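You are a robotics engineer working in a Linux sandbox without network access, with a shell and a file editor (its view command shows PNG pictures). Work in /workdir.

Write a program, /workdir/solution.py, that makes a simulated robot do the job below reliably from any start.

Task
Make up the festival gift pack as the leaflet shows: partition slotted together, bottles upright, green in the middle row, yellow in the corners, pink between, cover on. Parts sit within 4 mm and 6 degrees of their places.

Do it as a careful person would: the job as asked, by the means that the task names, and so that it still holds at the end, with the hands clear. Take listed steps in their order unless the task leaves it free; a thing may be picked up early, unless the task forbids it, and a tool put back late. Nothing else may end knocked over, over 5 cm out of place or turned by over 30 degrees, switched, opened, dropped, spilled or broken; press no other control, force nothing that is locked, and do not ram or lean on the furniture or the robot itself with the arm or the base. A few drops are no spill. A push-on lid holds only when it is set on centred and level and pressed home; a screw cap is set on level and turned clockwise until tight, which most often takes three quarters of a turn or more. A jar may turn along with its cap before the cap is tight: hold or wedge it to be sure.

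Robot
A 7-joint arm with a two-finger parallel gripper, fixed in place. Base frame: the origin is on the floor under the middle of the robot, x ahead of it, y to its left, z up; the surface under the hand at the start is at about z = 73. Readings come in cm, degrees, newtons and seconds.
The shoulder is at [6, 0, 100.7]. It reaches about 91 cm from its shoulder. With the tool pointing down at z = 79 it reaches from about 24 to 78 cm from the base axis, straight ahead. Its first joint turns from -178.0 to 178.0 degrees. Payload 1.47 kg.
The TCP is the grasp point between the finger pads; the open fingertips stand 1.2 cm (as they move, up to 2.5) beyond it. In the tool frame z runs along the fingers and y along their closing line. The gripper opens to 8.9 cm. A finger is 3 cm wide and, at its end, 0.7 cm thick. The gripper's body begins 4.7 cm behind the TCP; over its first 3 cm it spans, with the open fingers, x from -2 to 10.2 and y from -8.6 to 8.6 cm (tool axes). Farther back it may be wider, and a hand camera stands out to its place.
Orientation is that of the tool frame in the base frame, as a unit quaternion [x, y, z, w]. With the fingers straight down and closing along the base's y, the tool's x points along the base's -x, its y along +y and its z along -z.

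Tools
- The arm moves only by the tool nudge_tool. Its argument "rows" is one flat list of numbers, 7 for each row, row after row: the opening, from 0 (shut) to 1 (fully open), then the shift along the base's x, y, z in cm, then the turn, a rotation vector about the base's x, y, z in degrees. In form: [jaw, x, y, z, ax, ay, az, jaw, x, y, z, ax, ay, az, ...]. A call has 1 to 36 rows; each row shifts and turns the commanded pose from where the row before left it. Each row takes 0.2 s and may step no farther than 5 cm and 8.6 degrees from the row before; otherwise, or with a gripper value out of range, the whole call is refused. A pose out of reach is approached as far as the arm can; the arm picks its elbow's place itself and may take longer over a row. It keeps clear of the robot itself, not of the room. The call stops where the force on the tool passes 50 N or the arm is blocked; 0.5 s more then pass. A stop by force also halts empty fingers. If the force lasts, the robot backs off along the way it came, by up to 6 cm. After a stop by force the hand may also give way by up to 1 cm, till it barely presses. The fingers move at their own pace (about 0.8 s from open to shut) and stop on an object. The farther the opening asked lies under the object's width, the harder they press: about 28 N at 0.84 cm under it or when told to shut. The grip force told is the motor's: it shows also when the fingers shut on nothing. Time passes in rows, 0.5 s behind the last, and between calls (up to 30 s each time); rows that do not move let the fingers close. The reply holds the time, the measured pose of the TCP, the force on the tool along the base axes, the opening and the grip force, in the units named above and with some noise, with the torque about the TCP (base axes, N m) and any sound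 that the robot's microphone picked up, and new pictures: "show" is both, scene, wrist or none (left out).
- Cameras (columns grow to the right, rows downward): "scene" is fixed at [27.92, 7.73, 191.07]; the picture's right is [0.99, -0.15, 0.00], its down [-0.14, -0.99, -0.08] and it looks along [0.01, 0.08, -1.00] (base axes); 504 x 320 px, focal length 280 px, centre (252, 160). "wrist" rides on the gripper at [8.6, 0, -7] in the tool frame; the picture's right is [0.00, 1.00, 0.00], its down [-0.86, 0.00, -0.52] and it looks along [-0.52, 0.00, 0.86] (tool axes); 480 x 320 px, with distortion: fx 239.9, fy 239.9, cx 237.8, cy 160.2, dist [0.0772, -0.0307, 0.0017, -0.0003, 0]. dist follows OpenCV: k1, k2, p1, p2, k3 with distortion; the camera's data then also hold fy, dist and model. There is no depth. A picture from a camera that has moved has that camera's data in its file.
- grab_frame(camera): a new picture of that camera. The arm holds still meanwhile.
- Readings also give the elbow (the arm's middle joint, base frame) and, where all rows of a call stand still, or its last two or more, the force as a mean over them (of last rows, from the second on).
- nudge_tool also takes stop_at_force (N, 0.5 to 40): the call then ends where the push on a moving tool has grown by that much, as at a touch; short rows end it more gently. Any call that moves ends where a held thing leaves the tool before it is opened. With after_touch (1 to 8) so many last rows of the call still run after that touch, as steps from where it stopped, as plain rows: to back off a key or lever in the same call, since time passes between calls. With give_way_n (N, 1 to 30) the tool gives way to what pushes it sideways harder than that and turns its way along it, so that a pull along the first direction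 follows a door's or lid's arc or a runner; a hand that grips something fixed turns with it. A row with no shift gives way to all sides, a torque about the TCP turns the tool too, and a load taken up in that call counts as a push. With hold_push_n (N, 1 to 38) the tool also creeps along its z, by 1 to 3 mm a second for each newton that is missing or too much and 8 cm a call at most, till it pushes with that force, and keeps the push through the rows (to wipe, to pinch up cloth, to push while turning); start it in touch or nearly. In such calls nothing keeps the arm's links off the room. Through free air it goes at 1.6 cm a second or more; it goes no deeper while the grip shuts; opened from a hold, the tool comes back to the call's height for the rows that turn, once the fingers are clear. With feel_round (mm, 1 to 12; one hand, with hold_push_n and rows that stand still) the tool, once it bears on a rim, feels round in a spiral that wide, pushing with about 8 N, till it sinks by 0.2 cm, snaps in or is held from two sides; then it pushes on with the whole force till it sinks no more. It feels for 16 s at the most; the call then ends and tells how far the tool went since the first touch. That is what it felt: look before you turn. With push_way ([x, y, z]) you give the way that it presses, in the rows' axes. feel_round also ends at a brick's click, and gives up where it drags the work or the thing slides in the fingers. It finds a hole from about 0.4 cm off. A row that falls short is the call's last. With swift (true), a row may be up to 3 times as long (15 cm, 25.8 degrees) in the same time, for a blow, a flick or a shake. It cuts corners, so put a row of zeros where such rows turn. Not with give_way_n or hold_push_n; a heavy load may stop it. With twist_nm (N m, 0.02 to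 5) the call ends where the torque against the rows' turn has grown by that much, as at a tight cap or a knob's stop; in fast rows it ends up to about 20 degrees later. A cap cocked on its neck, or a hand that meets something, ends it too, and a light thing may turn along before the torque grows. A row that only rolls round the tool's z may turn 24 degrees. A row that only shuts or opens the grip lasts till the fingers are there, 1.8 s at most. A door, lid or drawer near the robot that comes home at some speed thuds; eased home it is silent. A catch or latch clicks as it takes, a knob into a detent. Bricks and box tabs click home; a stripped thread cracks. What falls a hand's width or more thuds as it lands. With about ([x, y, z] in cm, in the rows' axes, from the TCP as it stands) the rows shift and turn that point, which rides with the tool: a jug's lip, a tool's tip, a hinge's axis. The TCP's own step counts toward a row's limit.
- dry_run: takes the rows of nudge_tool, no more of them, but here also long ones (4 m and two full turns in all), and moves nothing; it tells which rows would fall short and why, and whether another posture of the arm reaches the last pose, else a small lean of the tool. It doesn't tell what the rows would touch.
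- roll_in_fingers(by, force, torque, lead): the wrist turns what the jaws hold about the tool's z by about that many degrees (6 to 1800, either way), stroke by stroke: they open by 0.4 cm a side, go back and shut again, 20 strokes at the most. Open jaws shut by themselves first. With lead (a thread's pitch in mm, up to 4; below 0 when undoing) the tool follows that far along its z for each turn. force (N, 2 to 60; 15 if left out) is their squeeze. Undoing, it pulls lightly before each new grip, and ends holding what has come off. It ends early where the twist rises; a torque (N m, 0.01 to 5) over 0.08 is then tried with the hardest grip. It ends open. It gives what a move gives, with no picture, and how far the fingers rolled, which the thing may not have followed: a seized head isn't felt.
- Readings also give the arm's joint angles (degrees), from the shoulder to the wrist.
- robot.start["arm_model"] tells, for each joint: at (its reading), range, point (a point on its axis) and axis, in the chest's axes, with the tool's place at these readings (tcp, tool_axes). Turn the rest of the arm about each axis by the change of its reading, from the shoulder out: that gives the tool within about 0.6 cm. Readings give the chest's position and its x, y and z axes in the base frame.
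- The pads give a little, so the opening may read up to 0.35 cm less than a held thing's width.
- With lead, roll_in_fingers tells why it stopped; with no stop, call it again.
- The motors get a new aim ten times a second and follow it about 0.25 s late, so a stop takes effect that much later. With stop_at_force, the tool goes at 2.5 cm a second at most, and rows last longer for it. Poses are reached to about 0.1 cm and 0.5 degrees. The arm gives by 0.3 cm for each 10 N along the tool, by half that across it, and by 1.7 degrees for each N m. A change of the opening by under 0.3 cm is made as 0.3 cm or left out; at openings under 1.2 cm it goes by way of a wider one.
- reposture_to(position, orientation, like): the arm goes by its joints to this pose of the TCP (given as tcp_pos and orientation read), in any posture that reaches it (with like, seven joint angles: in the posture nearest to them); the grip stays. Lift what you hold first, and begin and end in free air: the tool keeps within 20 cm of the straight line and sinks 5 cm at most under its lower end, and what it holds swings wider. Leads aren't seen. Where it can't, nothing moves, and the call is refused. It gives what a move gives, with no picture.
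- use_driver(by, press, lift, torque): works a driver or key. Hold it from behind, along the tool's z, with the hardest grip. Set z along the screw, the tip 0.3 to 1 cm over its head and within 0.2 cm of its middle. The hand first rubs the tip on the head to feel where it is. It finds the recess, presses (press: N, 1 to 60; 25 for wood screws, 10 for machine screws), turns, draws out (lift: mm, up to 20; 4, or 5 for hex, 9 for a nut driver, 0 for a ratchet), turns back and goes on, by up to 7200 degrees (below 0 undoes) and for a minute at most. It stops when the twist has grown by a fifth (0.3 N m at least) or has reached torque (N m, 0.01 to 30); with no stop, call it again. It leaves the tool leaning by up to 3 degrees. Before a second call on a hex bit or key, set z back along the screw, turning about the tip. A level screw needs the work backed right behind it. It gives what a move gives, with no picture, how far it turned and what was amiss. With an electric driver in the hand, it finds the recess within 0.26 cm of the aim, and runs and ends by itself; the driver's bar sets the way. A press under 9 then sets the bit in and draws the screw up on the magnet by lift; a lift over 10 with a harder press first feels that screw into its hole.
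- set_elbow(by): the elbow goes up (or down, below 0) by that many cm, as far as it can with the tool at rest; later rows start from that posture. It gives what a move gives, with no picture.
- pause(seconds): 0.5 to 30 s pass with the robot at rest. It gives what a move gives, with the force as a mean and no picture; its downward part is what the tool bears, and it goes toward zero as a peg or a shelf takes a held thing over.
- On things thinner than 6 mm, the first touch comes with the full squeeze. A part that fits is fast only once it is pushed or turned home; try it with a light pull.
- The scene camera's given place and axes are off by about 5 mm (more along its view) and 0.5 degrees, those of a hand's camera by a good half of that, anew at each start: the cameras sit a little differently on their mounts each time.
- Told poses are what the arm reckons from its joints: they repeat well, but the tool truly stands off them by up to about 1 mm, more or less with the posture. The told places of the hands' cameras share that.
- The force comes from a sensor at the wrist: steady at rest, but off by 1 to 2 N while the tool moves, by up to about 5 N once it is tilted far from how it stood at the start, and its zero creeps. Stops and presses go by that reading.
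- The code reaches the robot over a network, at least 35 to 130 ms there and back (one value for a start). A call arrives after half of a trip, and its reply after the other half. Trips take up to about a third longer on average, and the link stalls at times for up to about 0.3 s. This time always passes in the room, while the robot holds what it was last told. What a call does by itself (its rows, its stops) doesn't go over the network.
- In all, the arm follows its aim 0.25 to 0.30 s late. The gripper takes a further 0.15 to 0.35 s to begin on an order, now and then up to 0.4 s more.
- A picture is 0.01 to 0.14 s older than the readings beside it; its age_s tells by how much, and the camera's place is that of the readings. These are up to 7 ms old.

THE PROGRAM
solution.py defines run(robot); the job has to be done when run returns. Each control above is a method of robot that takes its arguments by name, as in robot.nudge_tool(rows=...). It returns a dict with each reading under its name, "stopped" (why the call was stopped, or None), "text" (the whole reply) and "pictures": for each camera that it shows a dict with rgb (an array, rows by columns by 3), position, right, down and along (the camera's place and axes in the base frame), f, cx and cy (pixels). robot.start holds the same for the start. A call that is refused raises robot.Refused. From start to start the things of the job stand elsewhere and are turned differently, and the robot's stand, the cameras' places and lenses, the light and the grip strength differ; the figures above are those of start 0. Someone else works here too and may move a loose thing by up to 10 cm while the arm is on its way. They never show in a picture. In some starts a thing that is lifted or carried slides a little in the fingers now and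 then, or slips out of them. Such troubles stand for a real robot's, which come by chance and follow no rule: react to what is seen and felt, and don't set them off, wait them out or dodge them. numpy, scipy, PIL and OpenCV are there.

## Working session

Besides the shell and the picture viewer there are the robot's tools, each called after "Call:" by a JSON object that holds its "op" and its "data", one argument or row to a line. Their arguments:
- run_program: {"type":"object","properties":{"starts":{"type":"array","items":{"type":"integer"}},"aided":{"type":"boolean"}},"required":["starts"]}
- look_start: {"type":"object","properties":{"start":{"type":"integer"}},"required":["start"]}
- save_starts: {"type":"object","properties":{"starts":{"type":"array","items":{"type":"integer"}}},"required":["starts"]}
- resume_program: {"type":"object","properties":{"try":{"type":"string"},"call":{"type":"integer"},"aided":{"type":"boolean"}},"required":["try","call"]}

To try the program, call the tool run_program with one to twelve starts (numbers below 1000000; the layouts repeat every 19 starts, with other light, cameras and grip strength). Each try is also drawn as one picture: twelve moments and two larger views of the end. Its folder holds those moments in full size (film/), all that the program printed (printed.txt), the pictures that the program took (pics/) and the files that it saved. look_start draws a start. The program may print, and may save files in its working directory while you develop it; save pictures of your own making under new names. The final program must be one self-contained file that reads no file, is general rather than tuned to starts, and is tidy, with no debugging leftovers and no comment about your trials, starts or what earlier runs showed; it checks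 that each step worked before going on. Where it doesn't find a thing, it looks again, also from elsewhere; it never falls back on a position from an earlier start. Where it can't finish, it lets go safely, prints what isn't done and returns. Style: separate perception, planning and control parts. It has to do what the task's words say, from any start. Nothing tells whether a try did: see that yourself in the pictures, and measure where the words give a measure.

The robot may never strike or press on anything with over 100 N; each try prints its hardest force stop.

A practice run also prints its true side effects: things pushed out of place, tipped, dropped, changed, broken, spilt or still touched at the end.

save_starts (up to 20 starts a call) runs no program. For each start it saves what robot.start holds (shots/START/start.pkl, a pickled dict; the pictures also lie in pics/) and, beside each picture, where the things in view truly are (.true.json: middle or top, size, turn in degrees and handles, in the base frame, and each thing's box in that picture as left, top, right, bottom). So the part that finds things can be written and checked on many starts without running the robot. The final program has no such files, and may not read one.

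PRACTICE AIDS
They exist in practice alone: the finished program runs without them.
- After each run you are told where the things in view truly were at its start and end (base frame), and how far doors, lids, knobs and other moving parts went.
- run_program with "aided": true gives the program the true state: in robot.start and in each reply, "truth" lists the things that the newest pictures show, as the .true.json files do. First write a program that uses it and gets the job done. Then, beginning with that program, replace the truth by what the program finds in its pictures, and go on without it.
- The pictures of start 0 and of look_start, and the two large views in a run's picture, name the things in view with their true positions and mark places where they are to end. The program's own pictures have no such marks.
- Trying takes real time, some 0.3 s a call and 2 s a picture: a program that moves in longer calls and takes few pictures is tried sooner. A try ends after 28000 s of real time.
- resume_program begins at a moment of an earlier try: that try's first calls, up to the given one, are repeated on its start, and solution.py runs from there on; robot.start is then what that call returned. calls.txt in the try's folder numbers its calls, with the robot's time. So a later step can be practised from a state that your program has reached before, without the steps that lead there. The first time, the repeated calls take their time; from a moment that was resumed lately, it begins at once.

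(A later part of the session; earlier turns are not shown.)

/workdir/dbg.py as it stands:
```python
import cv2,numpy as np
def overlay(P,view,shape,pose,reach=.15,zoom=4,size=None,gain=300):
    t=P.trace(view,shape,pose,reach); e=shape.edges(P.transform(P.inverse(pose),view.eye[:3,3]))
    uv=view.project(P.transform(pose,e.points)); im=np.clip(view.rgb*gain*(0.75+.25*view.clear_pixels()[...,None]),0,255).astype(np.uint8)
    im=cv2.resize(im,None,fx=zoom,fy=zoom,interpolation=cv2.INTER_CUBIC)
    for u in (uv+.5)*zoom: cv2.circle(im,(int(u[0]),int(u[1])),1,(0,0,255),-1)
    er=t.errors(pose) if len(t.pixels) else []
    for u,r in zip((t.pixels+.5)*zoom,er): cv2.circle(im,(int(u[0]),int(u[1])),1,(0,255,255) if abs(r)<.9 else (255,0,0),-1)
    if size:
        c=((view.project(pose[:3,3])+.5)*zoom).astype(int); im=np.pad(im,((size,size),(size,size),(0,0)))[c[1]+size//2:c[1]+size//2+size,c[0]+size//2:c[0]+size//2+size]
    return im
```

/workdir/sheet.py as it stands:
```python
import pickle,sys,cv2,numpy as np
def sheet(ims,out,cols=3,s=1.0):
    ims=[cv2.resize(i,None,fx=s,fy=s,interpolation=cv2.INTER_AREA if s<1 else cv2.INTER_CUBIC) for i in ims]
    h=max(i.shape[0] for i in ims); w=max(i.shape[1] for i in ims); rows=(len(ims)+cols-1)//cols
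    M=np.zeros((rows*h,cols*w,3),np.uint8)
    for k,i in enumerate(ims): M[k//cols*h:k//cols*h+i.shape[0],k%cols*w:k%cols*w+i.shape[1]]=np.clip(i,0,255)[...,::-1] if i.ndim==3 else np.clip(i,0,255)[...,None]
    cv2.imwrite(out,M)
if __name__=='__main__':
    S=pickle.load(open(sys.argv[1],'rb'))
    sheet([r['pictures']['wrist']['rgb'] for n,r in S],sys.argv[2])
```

```bash
cd /workdir; sed -n 180,548p src/c_plan.py
```

```text
    body = itertools.product((-2, 2, 6, 10.2), np.linspace(-1, 1, 7) * min(8.6, opening / 2 + 5.2), (-4.7, -7.7))
    return np.array(fingers + list(body))


@dataclass
class Grip:
    """How the hand takes a part from above."""
    turn: float                 # the hand's heading in the part's frame
    lean: float
    depth: float                # of the middle of the fingertips, under the part's top
    opening: float
    along: float = 0.0          # from the part's middle
    aside: float = 0.0
    askew: float = 0.0          # the hand's roll about the part's x axis
    lead_in: tuple = ()         # the grips by way of which the open fingers come in

    def pose(self, part):
        tips = hand((self.along, self.aside, -self.depth), self.turn, self.lean)
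        return part @ rolled(self.askew) @ tips @ frame((0, 0, -FINGERTIP))

    def way_in(self, part):
        return [grip.pose(part) for grip in (*self.lead_in, self)]

    def hover(self, part, height):
        """The pose from which the fingers set out."""
        first = (*self.lead_in, self)[0]
        return replace(first, depth=first.depth - height).pose(part)

    def held(self, part, tool):
        """The part's pose in the tool's frame, once the fingers have centred it and turned it their way."""
        held = inverse(tool) @ part @ rolled(self.askew)
        held[1, 3] = 0.0
        return held

    def skewed(self, askew):
        """The grip with the hand rolled about a strip's upper edge, and opened so far that the strip still fits."""
        deepest = self.depth + FINGER_HALF_WIDTH * abs(math.sin(math.radians(self.lean)))
        slant = deepest * math.tan(math.radians(askew))
        return replace(self, askew=askew, aside=self.aside - slant / 2, opening=self.opening + abs(slant))


class HeadOnGrip(Grip):
    """A grip to which the hand comes along its fingers, however the part lies."""

    def hover(self, part, height):
        return self.pose(part) @ frame((0, 0, -height))


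def edge_grip(turn, lean, along, askew, play=0.9):
    """A grip across the width of a lying strip, in the frame of its face."""
    span, rise, _ = STRIP_HEIGHT * unit(abs(askew))
    return Grip(turn, lean, rise / 2 + 0.1, span + play, along, askew=askew)


class Obstacles:
    """Things that stand in the hand's way, each given by the pose and the half sizes of its top."""

    def __init__(self, blocks):
        self.inverses = inverse(np.array([pose for pose, _ in blocks]))
        self.halves = np.array([half for _, half in blocks])

    def gaps(self, points):
        """How far each of some points keeps from them all."""
        points = self.inverses[:, :3, :3] @ points.T + self.inverses[:, :3, 3:]
        return np.maximum((np.abs(points[:, :2]) - self.halves[..., None]).max(1), points[:, 2]).min(0)

    def room(self, pose, opening):
        return self.gaps(transform(pose, hand_points(opening))).min()

    def choose(self, grips, part):
        """The first grip that leaves the hand room enough, else the one that leaves it most; None if all collide."""
        best, most = None, -0.03
        for grip in grips:
            if self.room(grip.pose(part), grip.opening) > most:
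                poses = grip.way_in(part) + [grip.hover(part, height) for height in (1, 3, 6, 10)]
                room = min(self.room(pose, grip.opening) for pose in poses)
                if room > MARGIN:
                    return grip
                if room > most:
                    best, most = grip, room + 0.02
        return best


class Planner:
    """Chooses poses and paths that suit the arm."""

    def __init__(self, start, camera):
        model = start['arm_model']
        chest = np.array(start['chest position'], float)
        self.camera = camera
        self.angles = np.array(model['at'], float)
        self.axes = np.array(model['axis'], float)
        self.points = np.array(model['point'], float) + chest
        self.tool = frame(np.array(model['tcp']) + chest, turn=Rotation.from_matrix(np.transpose(model['tool_axes'])))
        self.shoulder, elbow, wrist = self.points[[1, 3, 5]]
        self.arm_length = np.linalg.norm(elbow - self.shoulder) + np.linalg.norm(wrist - elbow)
        x, y, z = transform(inverse(self.tool), wrist)
        self.wrist_back, self.wrist_side = -z, math.hypot(x, y)

    # ---- the arm's reach -----------------------------------------------------
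    def bearing(self, position):
        return math.degrees(math.atan2(position[1] - self.shoulder[1], position[0] - self.shoulder[0]))

    def radius(self, position):
        return math.hypot(*(position[:2] - self.shoulder[:2]))

    def around(self, bearing, radius, z):
        return np.array([*self.shoulder[:2], z]) + radius * unit(bearing)

    def homeward(self, position):
        """The heading at which the camera looks back at the robot and the last joint is centred."""
        return self.bearing(position) + 180

    def twist(self, pose):
        return wrap(yaw_of(pose) - self.homeward(pose[:3, 3]))

    def spare_reach(self, pose):
        """How far the arm is from being stretched out."""
        flange = transform(pose, (0, 0, -self.wrist_back)) - self.shoulder
        along = flange @ pose[:3, 2]
        across = math.sqrt(flange @ flange - along ** 2)
        return self.arm_length - math.hypot(along, across - self.wrist_side)

    def strain(self, poses):
        """How badly a set of poses suits the arm; 0 is best."""
        return max(10 * max(0.0, 4.0 - self.spare_reach(p)) + 0.03 * abs(self.twist(p))
                   + max(0.0, abs(self.twist(p)) - 120) for p in poses)

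    def within_reach(self, pose):
        """The pose, drawn toward the robot as far as the arm needs."""
        while self.spare_reach(pose) < 1.5 and self.radius(pose[:3, 3]) > 35:
            pose = shifted(pose, -unit(self.bearing(pose[:3, 3])))
        return pose

    def forward(self, angles):
        pose = self.tool
        for point, axis, change in list(zip(self.points, self.axes, angles - self.angles))[::-1]:
            pose = frame(point, turn=Rotation.from_rotvec(axis * change, degrees=True)) @ frame(-point) @ pose
        return pose

    def posture(self, pose):
        """Joint angles for a pose, with the elbow up."""
        def errors(angles):
            miss = inverse(pose) @ self.forward(angles)
            return np.r_[miss[:3, 3], 20 * rotation_of(miss).as_rotvec(), 0.05 * angles[2]]
        guess = [self.bearing(pose[:3, 3]), 10, 0, 100, 0, 70, -self.twist(pose)]
        return least_squares(errors, guess, ftol=1e-3, max_nfev=15).x

    def swing(self, start, goal, pace):
        """An eased path round the robot's axis that keeps the last joint within its range."""
        def parts(pose):
            position = pose[:3, 3]
            lean = (rotation_of(pose) * rotation_of(hand((0, 0, 0), yaw_of(pose))).inv()).as_rotvec(degrees=True)
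            lean = Rotation.from_euler('z', -yaw_of(pose), degrees=True).apply(lean)
            return np.r_[self.bearing(position), self.radius(position), position[2], self.twist(pose), lean]

        def pose_at(values):
            position = self.around(*values[:3])
            lean = frame(turn=Rotation.from_rotvec(values[4:], degrees=True))
            return frame(position, self.homeward(position) + values[3]) @ lean @ hand((0, 0, 0), 0)

        first, change = parts(start), parts(goal) - parts(start)
        length = np.linalg.norm([math.radians(change[0]) * max(first[1], first[1] + change[1]), *change[1:3]])
        turn = np.linalg.norm([change[0] + change[3], *change[4:]])
        return [pose_at(first + change * share) for share in eased(max(length / pace, turn / 5.0))]

    # ---- where to look from --------------------------------------------------
    def station(self, point, distance, heading=None, lean=UPRIGHT_CAMERA, roll=0.0):
        """The tool's pose that puts a point in the middle of the picture, as nearly as the arm can."""
        pose = hand((0, 0, 0), self.homeward(point) if heading is None else heading, lean, roll)
        return self.within_reach(shifted(pose, point - transform(pose @ self.camera.mount, (0, 0, distance))))

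    def stations_round(self, point, distance, heading=None):
        """Stations for a search: straight over a point, then farther off and on all sides."""
        turned = frame(point, self.bearing(point))
        return [self.station(transform(turned, (outward, aside, 0)), distance + farther, heading)
                for outward, aside, farther in ((0, 0, 0), (0, 7, 2), (0, -7, 2), (-9, 0, 8),
                                                (0, 15, 12), (9, 0, 12), (0, -15, 12))]

    def stations_aslant(self, point, heading=None):
        """Stations that show a point from above and aslant from four sides."""
        return [self.station(point, 30, heading, lean, roll)
                for lean, roll in ((UPRIGHT_CAMERA, 0), (22, 27), (0, 0), (22, -27), (52, 0))]

    def stations_over_base(self, over, base):
        """Stations from which the base shows past a part that is carried at the pose over."""
        eye = (over @ self.camera.mount)[:3, 3]
        heading = frame(yaw=yaw_of(over))
        shift = base[:3, 3] - transform(heading, (11 * (1 - tilt_of(over) / 35), 0, 0)) - eye
        shift[2] = max(0.0, base[2, 3] + 28 - eye[2])
        return [over] + [self.within_reach(shifted(over, shift + transform(heading, offset)))
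                         for offset in ((0, 0, 0), (-6, 0, 8), (-3, 9, 8), (-3, -9, 8))]

    # ---- how to take a part and put it down ----------------------------------
    def way_round(self, place, base, held):
        """The turn about the upright with which a held part goes into its place most easily, and the strain."""
        over = raised(base @ place.pose, place.drop)
        turns = [self.homeward(over[:3, 3]) - yaw_of(over @ inverse(held))] if place.handling is BOTTLE else [0, 180]
        return min((self.strain([over @ frame(yaw=turn) @ inverse(held)]), turn) for turn in turns)[::-1]

    def effort(self, grip, part, place, base):
        pose = grip.pose(part)
        return (0.15 * abs(grip.lean) + self.strain([pose, raised(pose, place.rises(part, base)[0])])
                + self.way_round(place, base, grip.held(part, pose))[1])

    def easiest(self, grips, part, place, base):
        return min(grips, key=lambda grip: self.effort(grip, part, place, base))

    def strip_grip(self, part, place, base, turns=(0, 180)):
        grips = [Grip(turn, lean, STRIP_DEPTH, STRIP.opening) for turn in turns for lean in LEANS]
        return self.easiest(grips, part, place, base)

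    def rack_grips(self, part, place, base):
        """Grips for a strip in the rack, best first. In some the open fingers come in askew and push it aside."""
        plain, options = self.strip_grip(part, place, base), []
        depths, straddles = (STRIP_DEPTH, 1.15, 0.85), (0.65, 1.15, STRIP_DEPTH)
        asides = (0, 0.1, -0.1, 0.25, -0.25, 0.4, -0.4, 0.55, -0.55)
        for depth, straddle, askew, aside in itertools.product(depths, straddles, range(-21, 22, 7), asides):
            astride = replace(plain, depth=min(straddle, depth), aside=aside)
            entry = replace(astride, aside=np.clip(aside / 2, -0.2, 0.2)).skewed(askew)
            options.append((0.1 * abs(askew) + 3 * abs(aside) - depth - 0.5 * astride.depth,
                            replace(astride, depth=depth, opening=entry.opening, lead_in=(entry, astride))))
        return cheapest_first(options)

    def face_grips(self, part, kind, cover):
        """Grips over the upper edge of a fallen strip, best first."""
        options, stand = [], Place(kind, STANDING_ON_COVER)
        rolls = {np.clip(roll_of(part), -60, 60), *range(-60, 61, 10)}
        holds = list(itertools.product(holds_along(kind), (STRIP_DEPTH, 1.15, 0.75), (0, 0.15, -0.15)))
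        for turn, lean, roll in itertools.product((0, 180), LEANS, rolls):
            plain, askew = Grip(turn, lean, STRIP_DEPTH, STRIP.opening), roll - roll_of(part)
            if abs(askew) < 45:
                cost = 0.2 * self.effort(plain.skewed(askew), part, stand, cover) + 0.1 * abs(askew)
                options += [(cost + 0.2 * abs(along) - 2 * depth + 3 * abs(aside),
                             replace(plain, depth=depth, along=along, aside=aside).skewed(askew))
                            for along, depth, aside in holds]
        return (grip for grip in cheapest_first(options) if self.reaches(grip, part))

    def edge_grips(self, face, kind, rest):
        """Grips across the width of a lying strip that is to be laid down near the pose rest, best first.

        The more level the hand, the better its lower finger catches an edge that rests on the table.
        """
        options = []
        for turn, lean, roll in itertools.product((0, 180), LEANS, range(-49, 50, 7)):
            askew = roll - roll_of(face)
            if abs(askew) < 26:
                for along in holds_along(kind):
                    grip = edge_grip(turn, lean, along, askew)
                    strain = self.strain([grip.pose(face), replace(grip, askew=0).hover(rest, 5)])
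                    options.append((0.5 * abs(lean) + 0.6 * abs(roll) + abs(along) + strain, grip))
        return (grip for grip in cheapest_first(options) if self.reaches(grip, face) and self.lays(grip, rest))

    def lays(self, grip, rest):
        """Whether a strip that is held by its edges can be laid down near the pose rest."""
        return any(self.spare_reach(replace(grip, askew=0).hover(rest @ frame((x, 0, 0)), 2)) > 0.5 for x in (0, 8, -8))

    def freeing_shift(self, face, kind, obstacles, bed, rest):
        """The shortest shift that brings a lying strip flat onto its bed, with room to pinch it; None if none does."""
        top, half = bed
        flat = levelled(raised(face, top[2, 3] + STRIP_THICKNESS / 2 - face[2, 3]))
        edges = transform(flat, np.array([(x, y, 0) for x in np.linspace(-0.5, 0.5, 11) for y in (-0.5, 0.5)])
                          * (STRIP_LENGTH[kind], STRIP_HEIGHT, 0))
        least = np.minimum(obstacles.gaps(edges), 0.0) - 0.4
        pinches = [edge_grip(turn, lean, along, askew, play=1.5)
                   for turn in (0, 180) for along in holds_along(kind)[::2]
                   for lean, askew in ((0, 0), (16, 0), (-16, 0), (0, 21), (0, -21))]
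        pinches = [grip for grip in pinches if self.lays(grip, rest)]
        for length, angle in itertools.product((1.5, 3, 4.5, 6, 8, 11, 14), range(0, 360, 15)):
            shift = length * unit(yaw_of(flat) + angle)
            gaps = np.array([obstacles.gaps(edges + share * shift) for share in (0.25, 0.5, 0.75, 1)])
            goal = shifted(flat, shift)
            borne = (np.abs(transform(inverse(top), goal[:3, 3])[:2]) < np.subtract(half, 0.8)).all()
            if borne and (gaps > least).all() and gaps[-1].min() > -0.1:
                if any(self.reaches(grip, goal) and obstacles.room(grip.pose(goal), grip.opening) > MARGIN
                       for grip in pinches):
                    return shift
        return None

    def touching_grips(self, face, kind, shift):
        """Ways to set the shut fingertips on a lying strip so as to shift it, best first."""
        options = []
        for turn, lean, along in itertools.product(range(0, 360, 90), LEANS, holds_along(kind)):
            grip = Grip(turn, lean, -0.8, 0.0, along)
            strain = self.strain([grip.pose(face), grip.pose(shifted(face, shift))])
            options.append((0.3 * abs(lean) + abs(along) + strain, grip))
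        return cheapest_first(options)

    def pushing_grips(self, part, kind, length):
        """Ways to set the shut fingers behind a leaning strip and push it a length along its x, best first."""
        options, roll = [], roll_of(part)
        behind = -math.copysign(STRIP_LENGTH[kind] / 2 + FINGER_HALF_WIDTH, length)
        downs = np.arange(0.5, STRIP_HEIGHT, 0.75)
        for turn, lean, down, wide in itertools.product(range(0, 360, 90), LEANS, downs, (0, 0.4, 0.8)):
            depth, aside, _ = down * unit(roll) + [1.0, math.copysign(wide, roll), 0]
            start, middle, end = (Grip(turn, lean, depth, 0.0, behind + share * length, aside, -roll)
                                  for share in (-0.5, 0.3, 1))
            strain = self.strain([start.pose(part), end.pose(part)])
            options.append((0.1 * abs(lean) + 0.5 * abs(down - 3) + 2 * wide + strain,
                            replace(end, lead_in=(start, middle))))
        return (grip for grip in cheapest_first(options) if self.reaches(grip, part))

    def reaches(self, grip, part):
        return min(self.spare_reach(grip.hover(part, 10)), self.spare_reach(raised(grip.pose(part), STRIP.lift))) > 0.5

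    def spot_on_cover(self, cover, poses, held):
        """Of some poses on the cover, also moved along it, the one that a held part gets to most easily."""
        spots = [(0.1 * abs(x), cover @ frame((x, 0, 0)) @ pose) for pose in poses for x in (0, 4, -4, 8, -8)]
        options = [(cost + self.strain([raised(spot @ inverse(held), 5)]), spot) for cost, spot in spots]
        return cheapest_first(options)[0]

    def bottle_grip(self, part, place, base):
        turn = self.homeward(part[:3, 3]) - yaw_of(part)
        grips = [Grip(turn, lean, CAP_DEPTH, BOTTLE.opening) for lean in range(0, 31, 6)]
        return self.easiest(grips, part, place, base)

    def side_grips(self, part, leans):
        """Grips round a fallen bottle's body, or else round its cap, that keep it clear of the palm, best first."""
        options = []
        for lean, roll, depth in itertools.product(leans, range(-42, 43, 14), (0.7, *np.arange(5.5, 11.0))):
            along, across, _ = unit(abs(lean))
            if depth * abs(along) + CAP_RADIUS < 5.5:
                cost = 0.7 * abs(depth - 7.5) + 0.3 * max(0, lean - 72) + 0.1 * abs(roll)
                for reach, play in ((1.3, 1.7), (1.3, 0.9), (0.8, 0.9), (0.5, 0.7)):
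                    x, y, _ = -reach * across * unit(roll)
                    opening = 2 * np.interp(depth, *BOTTLE_PROFILE) + play
                    grip = HeadOnGrip(roll + 180 * (lean < 0), lean, depth + reach * along, opening, x, y)
                    options.append((cost - 2 * reach, grip))
        return self.feasible(options, part)

    def righting_grips(self, part):
        """Grips with which a fallen bottle can be stood up: by the cap while it only leans, else by the body."""
        by_cap = [(0.05 * abs(lean), HeadOnGrip(turn, lean, CAP_DEPTH, 4.6))
                  for turn in (0, 180) for lean in range(-18, 31, 6) if tilt_of(part) < 50]
        return self.feasible(by_cap, part) + self.side_grips(part, range(60, 91, 6))

    def feasible(self, options, part):
        """Of some (cost, grip) pairs, the grips that the arm can get to, best first."""
        poses = [grip.pose(part) for _, grip in options]
        return cheapest_first([(cost + 0.1 * tilt_of(pose) + self.strain([pose]), grip)
                               for (cost, grip), pose in zip(options, poses)
                               if self.reaches(grip, part) and abs(self.twist(pose)) < 160 and pose[2, 2] < -0.7])

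    def spot_on_crate(self, crate, obstacles, grip):
        """A pose in which a bottle can be laid on the crate, side-on to the robot and clear of the others; or None."""
        bearing, options = self.bearing(crate), []
        for turn, x, y in itertools.product((90, -90), (0, 4, -4, 8, -8), (0, 4, -4)):
            axis, middle = unit(bearing + turn), transform(frame(crate, bearing), (x, y, BOTTLE_RADIUS))
            spot = toppled(middle + axis * BOTTLE_HEIGHT / 2, axis)
            fits_in = obstacles.gaps(axis_of(spot)).min() > BOTTLE_RADIUS + 2
            if fits_in and obstacles.room(grip.pose(spot), FULL_GAP) > 1.5:
                options.append((0.3 * math.hypot(x, y) + self.strain([grip.pose(spot)]), spot))
        return next(iter(cheapest_first(options)), None)

    def cover_grip(self, part, place, base):
        """The fingers meet two of the knob's ten lobes and stay just off the top."""
        return self.easiest([Grip(turn, lean, -0.45 - FINGER_HALF_WIDTH * math.sin(math.radians(lean)), COVER.opening)
                             for turn in range(0, 360, 36) for lean in range(0, 37, 6)], part, place, base)

    def way_out(self, grip, part, place, base):
        """The corners of the way from a grip up to the carrying height. The wide cover also has to miss the leaflet."""
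        start = grip.pose(part)
        lifted, clear = (raised(start, rise) for rise in place.rises(part, base))
        clear = self.within_reach(clear)
        position = clear[:3, 3]
        inward = max(0.0, self.radius(position) - self.radius(base[:3, 3]) - 4) if place.handling is COVER else 0.0
        return [start, lifted, clear, shifted(clear, -inward * unit(self.bearing(position)))]
```

```bash
cd /workdir; cat PR.py; cat L.py; ls runs | tail -20; sed -n 440,520p runs/066_start126/calls.txt | cut -c1-220
```

```text
"""dev: views of a try of the clean build, from its saved pictures; the camera comes from a logged try of the same start"""
from L import *
import json,os
class PRun:
    def __init__(s,name,twin):
        s.d='/workdir/runs/'+name; s.cam=Run(twin).cam
        s.pics=sorted(int(os.path.basename(f)[:-10]) for f in glob.glob(s.d+'/pics/*_wrist.png'))
        s.times={int(l.split()[0]):float(l.split()[1]) for l in open(s.d+'/calls.txt')}
    def view(s,k,gap=FULL_GAP):
        p=json.load(open(f'{s.d}/pics/{k:03d}_wrist.json')); p['rgb']=cv2.imread(f'{s.d}/pics/{k:03d}_wrist.png')[...,::-1].copy()
        tool=frame(p['position'],turn=camera_axes(p))@inverse(s.cam.told_mount)
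        return View(s.cam,dict(pictures=dict(wrist=p),finger_gap=gap,tcp_pos=tool[:3,3]))
import pickle,re,numpy as np,cv2
import per as P
from per import *
from dbg import overlay
from sheet import sheet
np.set_printoptions(suppress=True,linewidth=200,precision=2)
import glob
def load(d): return pickle.load(open(d+'/start.pkl','rb')),[c for f in sorted(glob.glob(d+'/calls[0-9]*.pkl')) for c in pickle.load(open(f,'rb'))]
class Run:
    def __init__(s,name):
        s.d='/workdir/runs/'+name; s.start,s.calls=load(s.d); s.log=open(s.d+'/log.txt').read().split('\n')
        s.cam=Camera(s.start); s.pics=[k+1 for k,c in enumerate(s.calls) if 'wrist' in c[2].get('pictures',{})]
        s.cam.balance([s.view(k).raw for k in s.pics[:3]])
        for l in s.log:
            if 'calibrated' in l: s.cam.correction=np.array(re.search(r'\[(.*?)\]',l).group(1).split(),float)
    def r(s,k): return s.calls[k-1][2]
    def view(s,k): return View(s.cam,s.r(k))
    def at(s,word): return [int(l.split()[0][1:]) for l in s.log if l.startswith('#') and (l.split(' ',1)[1]+' ').startswith(word+' ')]
    def truth(s,k,name=''): return [t for t in s.r(k).get('truth',[]) if name in t['name']]
065_start114
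065_start115
065_start116
065_start117
065_start118
065_start119
066_start120
066_start121
066_start122
066_start123
066_start124
066_start125
066_start126
066_start127
066_start128
066_start129
066_start130
066_start131
067_start126
067_start130
440 1010.8 s reposture_to
441 1012.9 s nudge_tool
442 1014.5 s nudge_tool
443 1017.1 s reposture_to
444 1019.1 s nudge_tool
445 1021.0 s nudge_tool
446 1023.8 s reposture_to
447 1025.8 s nudge_tool
448 1028.1 s nudge_tool
449 1031.2 s nudge_tool
450 1033.6 s nudge_tool
451 1037.9 s nudge_tool
452 1041.7 s nudge_tool
453 1043.1 s nudge_tool
454 1044.0 s nudge_tool
455 1051.3 s nudge_tool
456 1052.9 s nudge_tool
457 1055.0 s nudge_tool
458 1056.6 s nudge_tool
459 1059.2 s reposture_to
460 1061.1 s nudge_tool
461 1063.0 s nudge_tool
462 1064.5 s reposture_to
463 1065.7 s nudge_tool
464 1068.0 s nudge_tool
465 1071.0 s reposture_to
466 1072.2 s nudge_tool
467 1075.9 s nudge_tool
468 1078.3 s nudge_tool
469 1082.2 s nudge_tool
470 1084.7 s nudge_tool
471 1087.1 s nudge_tool
472 1088.4 s nudge_tool
473 1089.8 s nudge_tool
474 1090.6 s nudge_tool
475 1097.0 s nudge_tool
476 1098.5 s nudge_tool
477 1100.0 s nudge_tool
478 1101.4 s nudge_tool
479 1102.9 s nudge_tool
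480 1104.3 s nudge_tool
481 1105.8 s nudge_tool
482 1107.2 s nudge_tool
483 1108.7 s nudge_tool
484 1110.1 s nudge_tool
485 1112.0 s nudge_tool
486 1113.2 s nudge_tool
487 1114.8 s nudge_tool
488 1115.6 s nudge_tool
489 1121.9 s nudge_tool
490 1123.4 s nudge_tool
491 1124.8 s nudge_tool
492 1126.3 s nudge_tool
493 1127.8 s nudge_tool
494 1129.2 s nudge_tool
495 1130.7 s nudge_tool
496 1132.1 s nudge_tool
497 1134.0 s nudge_tool
498 1135.2 s nudge_tool
499 1136.6 s nudge_tool
500 1137.5 s nudge_tool
501 1144.8 s nudge_tool
502 1146.3 s nudge_tool
503 1148.2 s nudge_tool
504 1149.8 s nudge_tool
505 1151.6 s reposture_to
506 1153.4 s nudge_tool
507 1155.3 s nudge_tool
```

```bash
cd /workdir; cat src/a_head.py; grep -n "class \|^def " src/b_see.py
```

```text
"""Makes up the festival gift pack: partition, twelve bottles, cover.

Lengths are in cm, angles in degrees, forces in N. A pose is a 4 x 4 matrix in
the base frame. A part's own frame sits in the middle of its top face, with x
along its length and z up.
"""
import contextlib
import functools
import itertools
import math
from dataclasses import dataclass, replace

import cv2
import numpy as np
from scipy.ndimage import gaussian_filter1d, map_coordinates
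from scipy.optimize import least_squares
from scipy.spatial.transform import Rotation

# =============================================================================
# The parts and the hand
# =============================================================================
TABLE_Z = 73.0                  # first guess; the base gives the true height
BOARD = 0.8                     # thickness of the boards that the parts wait on
BOARD_HALF = (13.0, 15.0)       # of the board with the rack and the cover
RACK_ON_BOARD = 9.4             # from its middle, toward the table's edge
COMB = 1.5                      # height of the rack's two rows of teeth
COMB_HALF = (0.55, 5.5)
COMB_SPACING = 13.3

BASE_HEIGHT = 6.0               # the base's frame is level with its gold lip
BASE_DEPTH = 5.2
LIP_HALF = (10.45, 7.8)
LIP_SECTION = np.array([[0, 0], [0, -1.0], [0.3, 0], [0.6, -0.45], [0.6, -1.0]])
LEDGE_DEPTH = 1.0               # the cover stands on the ledge round the lip
PITCH = 5.3                     # from cell to cell

STRIP_COUNT = 5
STRIP_HEIGHT = 6.0
STRIP_THICKNESS = 0.3
STRIP_SPACING = 2.3             # in the rack
STRIP_TOPS = {                  # the stretches of each strip's upper edge
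    'long': [(-10.25, -5.8), (-4.8, -0.5), (0.5, 4.8), (5.8, 10.25)],
    'short': [(-7.55, 7.55)],
}
STRIP_LENGTH = {'long': 20.7, 'short': 15.4}
STRIP_SLOTS = {                 # their middles, along the strip and up from its centre
    'long': [(-PITCH, 1.5), (0, 1.5), (PITCH, 1.5)],
    'short': [(-PITCH / 2, -1.5), (PITCH / 2, -1.5)],
}

BOTTLES_PER_COLOUR = 4
BOTTLE_HEIGHT = 12.4
BOTTLE_RADIUS = 2.25
CAP_HEIGHT = 1.8
CAP_RADIUS = 1.41               # at the rim of its top
CAP_ROUNDING = 0.1              # how far that rim lies under the top
BOTTLE_PROFILE = ([0, CAP_HEIGHT, 2.2, 5.0, BOTTLE_HEIGHT], [1.5, 1.5, 1.3, BOTTLE_RADIUS, BOTTLE_RADIUS])
LABEL = (6.2, 10.2)             # from and to which depth under the top it reaches
COLOURS = ('green', 'pink', 'yellow')

COVER_HEIGHT = 9.0
COVER_HALF = (11.45, 8.8)
RIBBON_HALF_WIDTH = 1.1
KNOB_RADIUS = 1.85
KNOB_HEIGHT = 2.5

FULL_GAP = 8.88
FINGER_HALF_WIDTH = 1.5
FINGER_PROFILE = ([0, 0.85, 0.9, 4.3, 7.1],             # distances from its tip,
                  [0.75, 0.75, 1.42, 1.42, 4.4],        # its thickness there
                  [FINGER_HALF_WIDTH] * 2 + [1.0] * 3)  # and half its width
FINGERTIP = 2.45                # how far nearly shut fingers reach beyond the TCP


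# =============================================================================
# Geometry
# =============================================================================
def frame(position=(0, 0, 0), yaw=0.0, turn=None):
    """The pose at a position, turned by yaw about z or by a Rotation."""
    pose = np.eye(4)
    if turn is None:
        turn = Rotation.from_euler('z', yaw, degrees=True)
    pose[:3, :3] = turn.as_matrix()
    pose[:3, 3] = position
    return pose


def small_move(six):
    """The pose for a shift and a rotation vector."""
    return frame(six[:3], turn=Rotation.from_rotvec(six[3:], degrees=True))


def small_moves(sixes):
    """The poses for an array of shifts and rotation vectors."""
    poses = np.tile(np.eye(4), (len(sixes), 1, 1))
    poses[:, :3, :3] = Rotation.from_rotvec(sixes[:, 3:], degrees=True).as_matrix()
    poses[:, :3, 3] = sixes[:, :3]
    return poses


def rolled(angle):
    """The turn about x."""
    return small_move((0, 0, 0, angle, 0, 0))


def shifted(pose, shift):
    """The pose moved along the base's axes."""
    return frame(shift) @ pose


def raised(pose, height):
    return shifted(pose, (0, 0, height))


def inverse(pose):
    return np.linalg.inv(pose)


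def transform(pose, points):
    return np.asarray(points, float) @ pose[:3, :3].T + pose[:3, 3]


def rotation_of(pose):
    return Rotation.from_matrix(pose[:3, :3])


def yaw_of(pose):
    """The yaw, taken from the y axis so that a lean about y doesn't change it."""
    return math.degrees(math.atan2(-pose[0, 1], pose[1, 1]))


def yaw_along(pose):
    """The yaw, taken from the x axis so that a roll about x doesn't change it."""
    return math.degrees(math.atan2(pose[1, 0], pose[0, 0]))


def tilt_of(pose):
    return math.degrees(math.acos(min(1.0, abs(pose[2, 2]))))


def roll_of(pose):
    """How far a pose is turned about its own x axis."""
    return math.degrees(math.atan2(pose[2, 1], pose[2, 2]))


def wrap(angle, period=360.0):
    return (angle + period / 2) % period - period / 2


def normalised(vectors):
    return vectors / (np.linalg.norm(vectors, axis=-1, keepdims=True) + 1e-9)


def unit(angle):
    """The level unit vector at an angle from x."""
    return np.array([math.cos(math.radians(angle)), math.sin(math.radians(angle)), 0.0])


def nearest_way_round(pose, yaw):
    """The pose of a part whose two ends are alike, named so that its yaw is nearest to the one given."""
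    return pose @ frame(yaw=180 * round(wrap(yaw - yaw_of(pose)) / 180))


def levelled(pose):
    return frame(pose[:3, 3], yaw_along(pose))


def apart(a, b):
    """The level distance between two poses."""
    return float(np.linalg.norm(a[:2, 3] - b[:2, 3]))


4:def tool_pose(reply):
8:def camera_axes(picture):
12:def past_bottles(eye, points, bottles):
26:def past_ribbon(eye, points, cover):
33:class Camera:
71:class View:
146:def brightness(rgb):
150:def goldness(rgb):
154:def yellowness(rgb):
159:class Edges:
175:class BaseShape:
199:class CoverShape:
219:class StripShape:
238:class CapShape:
252:class Trace:
264:def sample(image, uv):
271:def trace(view, shape, pose, reach):
301:class Fit:
312:def best_of(fits):
317:def fit(views, shape, pose, slack, reaches=(0.6, 0.3, 0.15)):
343:def calibrate(camera, views, base):
366:def top_hat(image, size):
372:def stencil(pattern, radius, step, yaw):
380:def match(image, plane, step, pattern, radius, yaws, count=1, spacing=3.0):
389:def peaks(score, step, count, spacing):
399:def lip_pattern(x, y):
404:def ribbon_pattern(x, y):
412:def rack_pattern(x, y):
418:def strip_pattern(kind):
430:def find_base(view, z, yaw=0.0, bottles=()):
442:def find_cover(view, z):
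458:def strip_ridges(image, known, step):
467:def find_rack(view, z):
476:def find_strips(view, near, half, turn):
491:def colour_masks(rgb):
499:def cap_scores(view, plane, half, step):
520:def find_caps(views, plane, half):
536:def fit_cap(views, guess):
543:def colour_at(view, pose):
```

```bash
cd /workdir; sed -n 1,365p src/b_see.py; sed -n 428,458p src/b_see.py
```

```text
# =============================================================================
# Perception: the wrist camera
# =============================================================================
def tool_pose(reply):
    return frame(reply['tcp_pos'], turn=Rotation.from_quat(reply['orientation']))


def camera_axes(picture):
    return Rotation.from_matrix(np.column_stack([picture[k] for k in ('right', 'down', 'along')]))


def past_bottles(eye, points, bottles):
    """Which lines of sight miss all of the bottles."""
    depths = np.linspace(0, BOTTLE_HEIGHT, 14)
    radii = np.interp(depths, *BOTTLE_PROFILE) + 0.2
    rays = points - eye
    clear = np.ones(len(points), bool)
    for bottle in bottles:
        axis = transform(bottle, np.outer(-depths, [0, 0, 1]))
        share = (axis[:, 2, None] - eye[2]) / np.minimum(rays[:, 2], -0.01)
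        miss = np.linalg.norm(eye[:2] + share[..., None] * rays[:, :2] - axis[:, None, :2], axis=2)
        clear &= ~((miss < radii[:, None]) & (share > 0) & (share < 1.02)).any(0)
    return clear


def past_ribbon(eye, points, cover):
    """Which lines of sight miss the ribbon and the knob on the cover's top."""
    eye, points = transform(inverse(cover), eye), transform(inverse(cover), points)
    hits = np.abs(eye[:2] + (points - eye)[:, :2] * eye[2] / np.maximum(eye[2] - points[:, 2:], 0.01))
    return (hits.min(1) > RIBBON_HALF_WIDTH + 0.15) & (np.hypot(*hits.T) > KNOB_RADIUS + 1.0)


class Camera:
    """The wrist camera: its lens, its seat on the hand and its colour balance."""

    def __init__(self, reply):
        picture = reply['pictures']['wrist']
        self.height, self.width = picture['rgb'].shape[:2]
        self.focal = np.array([picture['f'], picture.get('fy', picture['f'])], float)
        self.centre = np.array([picture['cx'], picture['cy']], float) - 0.5
        self.distortion = np.array(picture.get('dist', np.zeros(5)), float)
        self.told_mount = inverse(tool_pose(reply)) @ frame(picture['position'], turn=camera_axes(picture))
        self.correction = np.zeros(6)
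        self.gain = np.ones(3)
        self.balance([picture['rgb']])

    @property
    def mount(self):
        return self.told_mount @ small_move(self.correction)

    def balance(self, images):
        """Sets the gains so that the room's greys come out as an even 0.5."""
        pixels = np.vstack([cv2.blur(image, (5, 5))[::4, ::4].reshape(-1, 3) for image in images]).astype(float)
        pixels = pixels[pixels.sum(1) >= np.median(pixels.sum(1))] + 1
        tint = np.log(pixels / pixels.mean(1, keepdims=True))
        off_grey = np.abs(tint - np.median(tint, 0)).sum(1)
        self.gain = 0.5 / np.median(pixels[off_grey <= np.median(off_grey)], 0)

    def pixels(self, points):
        """Where points, given in the camera's frame, fall in the picture."""
        depth = np.maximum(points[..., 2], 1e-3)
        x, y = np.clip(points[..., 0] / depth, -1.4, 1.4), np.clip(points[..., 1] / depth, -1.1, 1.1)
        k1, k2, p1, p2, k3 = self.distortion
        r2 = x * x + y * y
        radial = 1 + r2 * (k1 + r2 * (k2 + r2 * k3))
        bent = np.stack([x * radial + 2 * p1 * x * y + p2 * (r2 + 2 * x * x),
                         y * radial + p1 * (r2 + 2 * y * y) + 2 * p2 * x * y], -1)
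        return bent * self.focal + self.centre


class View:
    """One wrist picture with the pose that it was taken from."""

    def __init__(self, camera, reply):
        picture = reply['pictures']['wrist']
        self.camera = camera
        self.raw = picture['rgb']
        self.gap = reply['finger_gap']
        self.tool = frame(reply['tcp_pos'], turn=camera_axes(picture) * rotation_of(camera.told_mount).inv())
        self.bottles = []       # poses of the bottles that may be in the line of sight
        self.cover = None       # pose of the cover, if the view goes through it

    @property
    def rgb(self):
        return (self.raw * self.camera.gain).astype(np.float32)

    @property
    def eye(self):
        return self.tool @ self.camera.mount

    def project(self, points):
        return self.camera.pixels(transform(inverse(self.eye), points))

    def rays(self, pixels):
        """The lines of sight through pixels, in the base's axes."""
        camera = self.camera
        bent = (pixels - camera.centre) / camera.focal
        flat = cv2.undistortPoints(bent.reshape(-1, 1, 2), np.eye(3), camera.distortion)
        return np.insert(flat.reshape(pixels.shape), 2, 1, axis=-1) @ self.eye[:3, :3].T

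    def clear_pixels(self):
        """The mask of the pixels that show the room and not the fingers."""
        mask = np.zeros(self.raw.shape[:2], np.uint8)
        mask[2:-2, 2:-2] = 1
        inner = self.gap / 2 - 0.15
        tip = np.interp(self.gap, [4.0, FULL_GAP], [FINGERTIP, 1.2]) + 0.15
        to_camera = inverse(self.camera.mount)
        for side in (1, -1):
            for levels in (((tip, 1.1), (tip - 3.5, 1.7)), ((tip - 3.5, 1.9), (-5.0, 4.5))):
                corners = [(x, side * y, z) for z, thick in levels for x in (-1.7, 1.7) for y in (inner, inner + thick)]
                hull = cv2.convexHull(self.camera.pixels(transform(to_camera, corners)).astype(np.int32))
                cv2.fillConvexPoly(mask, hull, 0)
        return mask

    def sees(self, points):
        """Which points are in the picture and hidden by nothing that is known."""
        uv = self.project(points)
        seen = map_coordinates(self.clear_pixels(), [uv[:, 1], uv[:, 0]], order=0) > 0
        seen &= past_bottles(self.eye[:3, 3], points, self.bottles)
        if self.cover is not None:
            seen &= past_ribbon(self.eye[:3, 3], points, self.cover)
        return seen

    def plan(self, plane, half, step):
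        """The picture laid out on a plane's x-y rectangle, and the mask of what it covers."""
        xs, ys = (np.arange(-round(h / step), round(h / step) + 1) * step for h in half)
        grid = np.stack([*np.meshgrid(xs, ys), np.zeros((len(ys), len(xs)))], -1)
        u, v = np.moveaxis(self.project(transform(plane, grid)).astype(np.float32), -1, 0)
        image = cv2.remap(self.rgb, u, v, cv2.INTER_LINEAR, borderMode=cv2.BORDER_REPLICATE)
        return image, cv2.remap(self.clear_pixels(), u, v, cv2.INTER_NEAREST) > 0

    def footprint(self, z):
        """A level plane and half sizes that take in most of what the picture shows at a height."""
        eye = self.eye
        height = eye[2, 3] - z
        rays = np.array([[x, y, 1] for x in (-1, 1) for y in (-0.67, 0.67)]) @ eye[:3, :3].T
        plane = frame((*eye[:2, 3], z), yaw_of(self.tool))
        corners = (rays * height / np.maximum(-rays[:, 2:], 0.6)) @ plane[:3, :3]
        low, high = corners.min(0)[:2], corners.max(0)[:2]
        return plane @ frame((*(low + high) / 2, 0)), (high - low) / 2


# =============================================================================
# Perception: fitting a part's outline to the edges in the pictures
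# =============================================================================
def brightness(rgb):
    return rgb.mean(-1)


def goldness(rgb):
    return rgb[..., 1] - rgb[..., 2]


def yellowness(rgb):
    return (rgb[..., 0] + rgb[..., 1]) / 2 - rgb[..., 2]


@dataclass
class Edges:
    """Points on a part's outline, with the outward normal and the tangent at each."""
    points: np.ndarray
    normals: np.ndarray
    tangents: np.ndarray

    @staticmethod
    def level(rows):
        points, normals = (np.array(column, float) for column in zip(*rows))
        return Edges(points, normals, np.cross(normals, [0, 0, 1]))

    def only(self, chosen):
        return Edges(self.points[chosen], self.normals[chosen], self.tangents[chosen])


@dataclass
class BaseShape:
    """Both outlines of the gold lip, as far as the packed bottles leave them in sight."""
    bottles: list

    @staticmethod
    def feature(rgb):
        return goldness(rgb)

    def edges(self, eye):
        rows = []
        for side in range(4):
            out, along = unit(90 * side), unit(90 * side + 90)
            half, length = LIP_HALF[side % 2], LIP_HALF[1 - side % 2]
            section = LIP_SECTION + [half, 0]
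            slopes = (section[:, 0] - eye @ out) / (eye[2] - section[:, 1])
            for (reach, z), sign in ((section[slopes.argmax()], 1), (section[slopes.argmin()], -1)):
                for t in np.arange(-length + 0.7, length - 0.6, 0.5):
                    at_rib = side % 2 == 0 and abs(abs(t) - PITCH / 2) < 1.3
                    if not (at_rib and sign < 0):
                        rows.append((out * reach + along * t + [0, 0, z], out * sign))
        edges = Edges.level(rows)
        return edges.only(past_bottles(eye, edges.points, self.bottles))


class CoverShape:
    """The ribbon's cross on the cover's top."""

    @staticmethod
    def feature(rgb):
        return yellowness(rgb)

    @staticmethod
    def edges(eye):
        rows = []
        for arm in range(4):
            out, across = unit(90 * arm), unit(90 * arm + 90)
            for t in np.arange(3.0, COVER_HALF[arm % 2] - 0.4, 0.4):
                rows += [(out * t + across * side * RIBBON_HALF_WIDTH, across * side) for side in (1, -1)]
            if eye @ out < COVER_HALF[arm % 2] - 1.0:
                rows += [(out * COVER_HALF[arm % 2] + across * t, out) for t in (-0.6, -0.2, 0.2, 0.6)]
        return Edges.level(rows)


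@dataclass
class StripShape:
    """The bright upper edge of a strip."""
    kind: str

    @staticmethod
    def feature(rgb):
        return brightness(rgb)

    def edges(self, eye):
        rows = []
        for start, end in STRIP_TOPS[self.kind]:
            for x in np.arange(start + 0.3, end - 0.2, 0.4):
                rows += [((x, side * STRIP_THICKNESS / 2, 0), (0, side, 0)) for side in (1, -1)]
            for y in (-0.05, 0, 0.05):
                rows += [((start, y, 0), (-1, 0, 0)), ((end, y, 0), (1, 0, 0))]
        return Edges.level(rows)


@dataclass
class CapShape:
    """The rim of a cap's top, or those of several caps."""
    centres: tuple = ((0, 0, 0),)

    @staticmethod
    def feature(rgb):
        return rgb

    def edges(self, eye):
        return Edges.level([(centre + CAP_RADIUS * unit(angle) - [0, 0, CAP_ROUNDING], unit(angle))
                            for centre in self.centres for angle in range(0, 360, 6)])


@dataclass
class Trace:
    """Where a picture shows the edges that a pose predicts."""
    view: View
    sought: Edges               # in the part's frame
    found: Edges
    pixels: np.ndarray
    across: np.ndarray          # unit normals in the picture

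    def errors(self, pose):
        return ((self.view.project(transform(pose, self.found.points)) - self.pixels) * self.across).sum(1)


def sample(image, uv):
    """A grey or colour image's values between its pixels."""
    if image.ndim == 3:
        return np.stack([sample(channel, uv) for channel in np.moveaxis(image, -1, 0)], -1)
    return map_coordinates(image, [uv[..., 1], uv[..., 0]], order=1, mode='nearest')


def trace(view, shape, pose, reach):
    """Seeks, within reach of each outline point, where the shape's feature falls off or its own colour ends."""
    eye = view.eye[:3, 3]
    edges = shape.edges(transform(inverse(pose), eye))
    edges = edges.only(view.sees(transform(pose, edges.points)))
    points = edges.points
    if not len(points):
        return Trace(view, edges, edges, np.zeros((0, 2)), np.zeros((0, 2)))
    uv, ahead, outside = (view.project(transform(pose, points + 0.05 * d)) for d in (0, edges.tangents, edges.normals))
    across = (ahead - uv)[:, ::-1] * [1, -1]
    across *= np.sign(((outside - uv) * across).sum(1))[:, None] / (np.linalg.norm(across, axis=1)[:, None] + 1e-9)
    limit = np.maximum(1.5, reach * view.camera.focal[0] / np.linalg.norm(transform(pose, points) - eye, axis=1))
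    steps = np.arange(-limit.max() - 2.5, limit.max() + 2.6, 0.25)
    line = uv[:, None] + steps[None, :, None] * across[:, None]
    feature = shape.feature(view.rgb)
    beside = across[:, None, ::-1] * [0.7, -0.7]
    profile = np.mean([sample(feature, line + k * beside) for k in (-1, 0, 1)], 0)
    if profile.ndim == 3:
        inside = profile[:, :4].mean(1, keepdims=True)
        change = np.linalg.norm(profile - inside, axis=2) / (np.linalg.norm(inside, axis=2) + 0.05)
        profile = -0.5 * np.tanh(change / 0.5)
    fall = -4 * gaussian_filter1d(profile, 2.5, axis=1, order=1)
    best = np.where(np.abs(steps) <= limit[:, None], fall, -1).argmax(1)
    before, peak, after = (fall[np.arange(len(best)), best + k] for k in (-1, 0, 1))
    found = (peak > 0.008) & (peak >= before) & (peak >= after)
    offset = steps[best] + 0.125 * (before - after) / np.minimum(before - 2 * peak + after, -1e-9)
    return Trace(view, edges, edges.only(found), (uv + offset[:, None] * across)[found], across[found])


@dataclass
class Fit:
    """A fitted pose and how well the pictures bear it out."""
    pose: np.ndarray
    support: float              # the share of the outline in sight that lies on an edge, in x or y, whichever is worse
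    matches: int
    doubt: np.ndarray           # the standard error of each of the six coordinates

    def holds(self, support=0.55, matches=25):
        return self.support > support and self.matches > matches


def best_of(fits):
    """The fit that the pictures bear out best, or None."""
    return max(filter(None, fits), key=lambda found: found.support * found.matches, default=None)


def fit(views, shape, pose, slack, reaches=(0.6, 0.3, 0.15)):
    """Moves a pose onto the edges; slack tells how free each of its own six coordinates is."""
    slack = np.array(slack, float)
    free = slack > 0
    move = np.zeros(6)

    def moved(values):
        move[free] = values
        return pose @ small_move(move)

    def errors(values):
        return np.hstack([t.errors(moved(values)) for t in traces] + [0.3 * values / slack[free]])

    values = np.zeros(free.sum())
    for reach in reaches:
        traces = [trace(view, shape, moved(values), reach) for view in views]
        result = least_squares(errors, values, loss='cauchy', f_scale=max(0.5, 2.5 * reach), x_scale=slack[free])
        values = result.x
    matched = np.vstack([t.found.normals for t in traces])[np.abs(result.fun[:-len(values)]) < 0.9, :2]
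    sought = np.vstack([t.sought.normals for t in traces])[:, :2]
    support = ((matched ** 2).sum(0) + 1) / ((sought ** 2).sum(0) + 1)
    doubt = np.zeros(6)
    doubt[free] = 0.5 * np.sqrt(np.diag(np.linalg.inv(result.jac.T @ result.jac + np.diag(0.25 / slack[free] ** 2))))
    return Fit(moved(values), support[free[:2]].min(), len(matched), doubt)


def calibrate(camera, views, base):
    """Finds the camera's true seat, and the base's pose, from views all round the empty base."""
    shape = BaseShape([])

    def apply(values):
        camera.correction = values[:6]
        return base @ frame(values[6:9], values[9])

    def errors(values):
        pose = apply(values)
        return np.hstack([t.errors(pose) for t in traces] + [0.75 * values[:6]])

    values = np.r_[camera.correction, np.zeros(4)]
    own = [fit([view], shape, base, (1, 1, 1, 0.5, 0.5, 2), (1.0, 0.5, 0.25)) for view in views]
    traces = [trace(view, shape, f.pose, 0.15) for view, f in zip(views, own) if f.support > 0.5]
    for scale in (3.0, 0.5):
        values = least_squares(errors, values, loss='cauchy', f_scale=scale).x
    return fit(views, shape, apply(values), (1, 1, 1, 0, 0, 2), (0.15,))


# =============================================================================
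# Perception: finding the parts
# =============================================================================


def find_base(view, z, yaw=0.0, bottles=()):
    """The base anywhere in a view, its lip at about height z and its ends nearest to yaw, or None."""
    step = 0.3
    plane, half = view.footprint(z)
    image, known = view.plan(plane, half, step)
    lip = np.clip(top_hat(goldness(image), 1.6 / step) / 0.12, 0, 1) * known
    guesses = match(lip, plane, step, lip_pattern, 16.8, np.arange(0, 180, 3.0), count=4)
    fits = [fit([view], BaseShape(bottles), nearest_way_round(pose, yaw), (1, 1, 0.5, 0, 0, 3), (0.8, 0.4, 0.15))
            for score, pose in guesses if score > 0.08]
    return best_of(found for found in fits if found.holds(matches=50) and found.doubt[:2].max() < 0.05)


def find_cover(view, z):
    """The cover anywhere in a view, its top at about height z, or None."""
    step = 0.3
    plane, half = view.footprint(z)
    image, known = view.plan(plane, half, step)
    ribbon = np.clip(top_hat(goldness(image), 4.0 / step) / 0.15, 0, 1) * known
    for score, pose in match(ribbon, plane, step, ribbon_pattern, 14.5, np.arange(0, 180, 3.0), count=2):
        if score > 0.25:
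            fits = [fit([view], CoverShape, pose @ frame(yaw=turn), (1, 1, 0.5, 0, 0, 3), (0.8, 0.4, 0.15))
                    for turn in (0, 90)]
            found = max(fits, key=lambda f: f.support)
            if found.holds(0.65, 70):
                return found
    return None


def strip_ridges(image, known, step):
```

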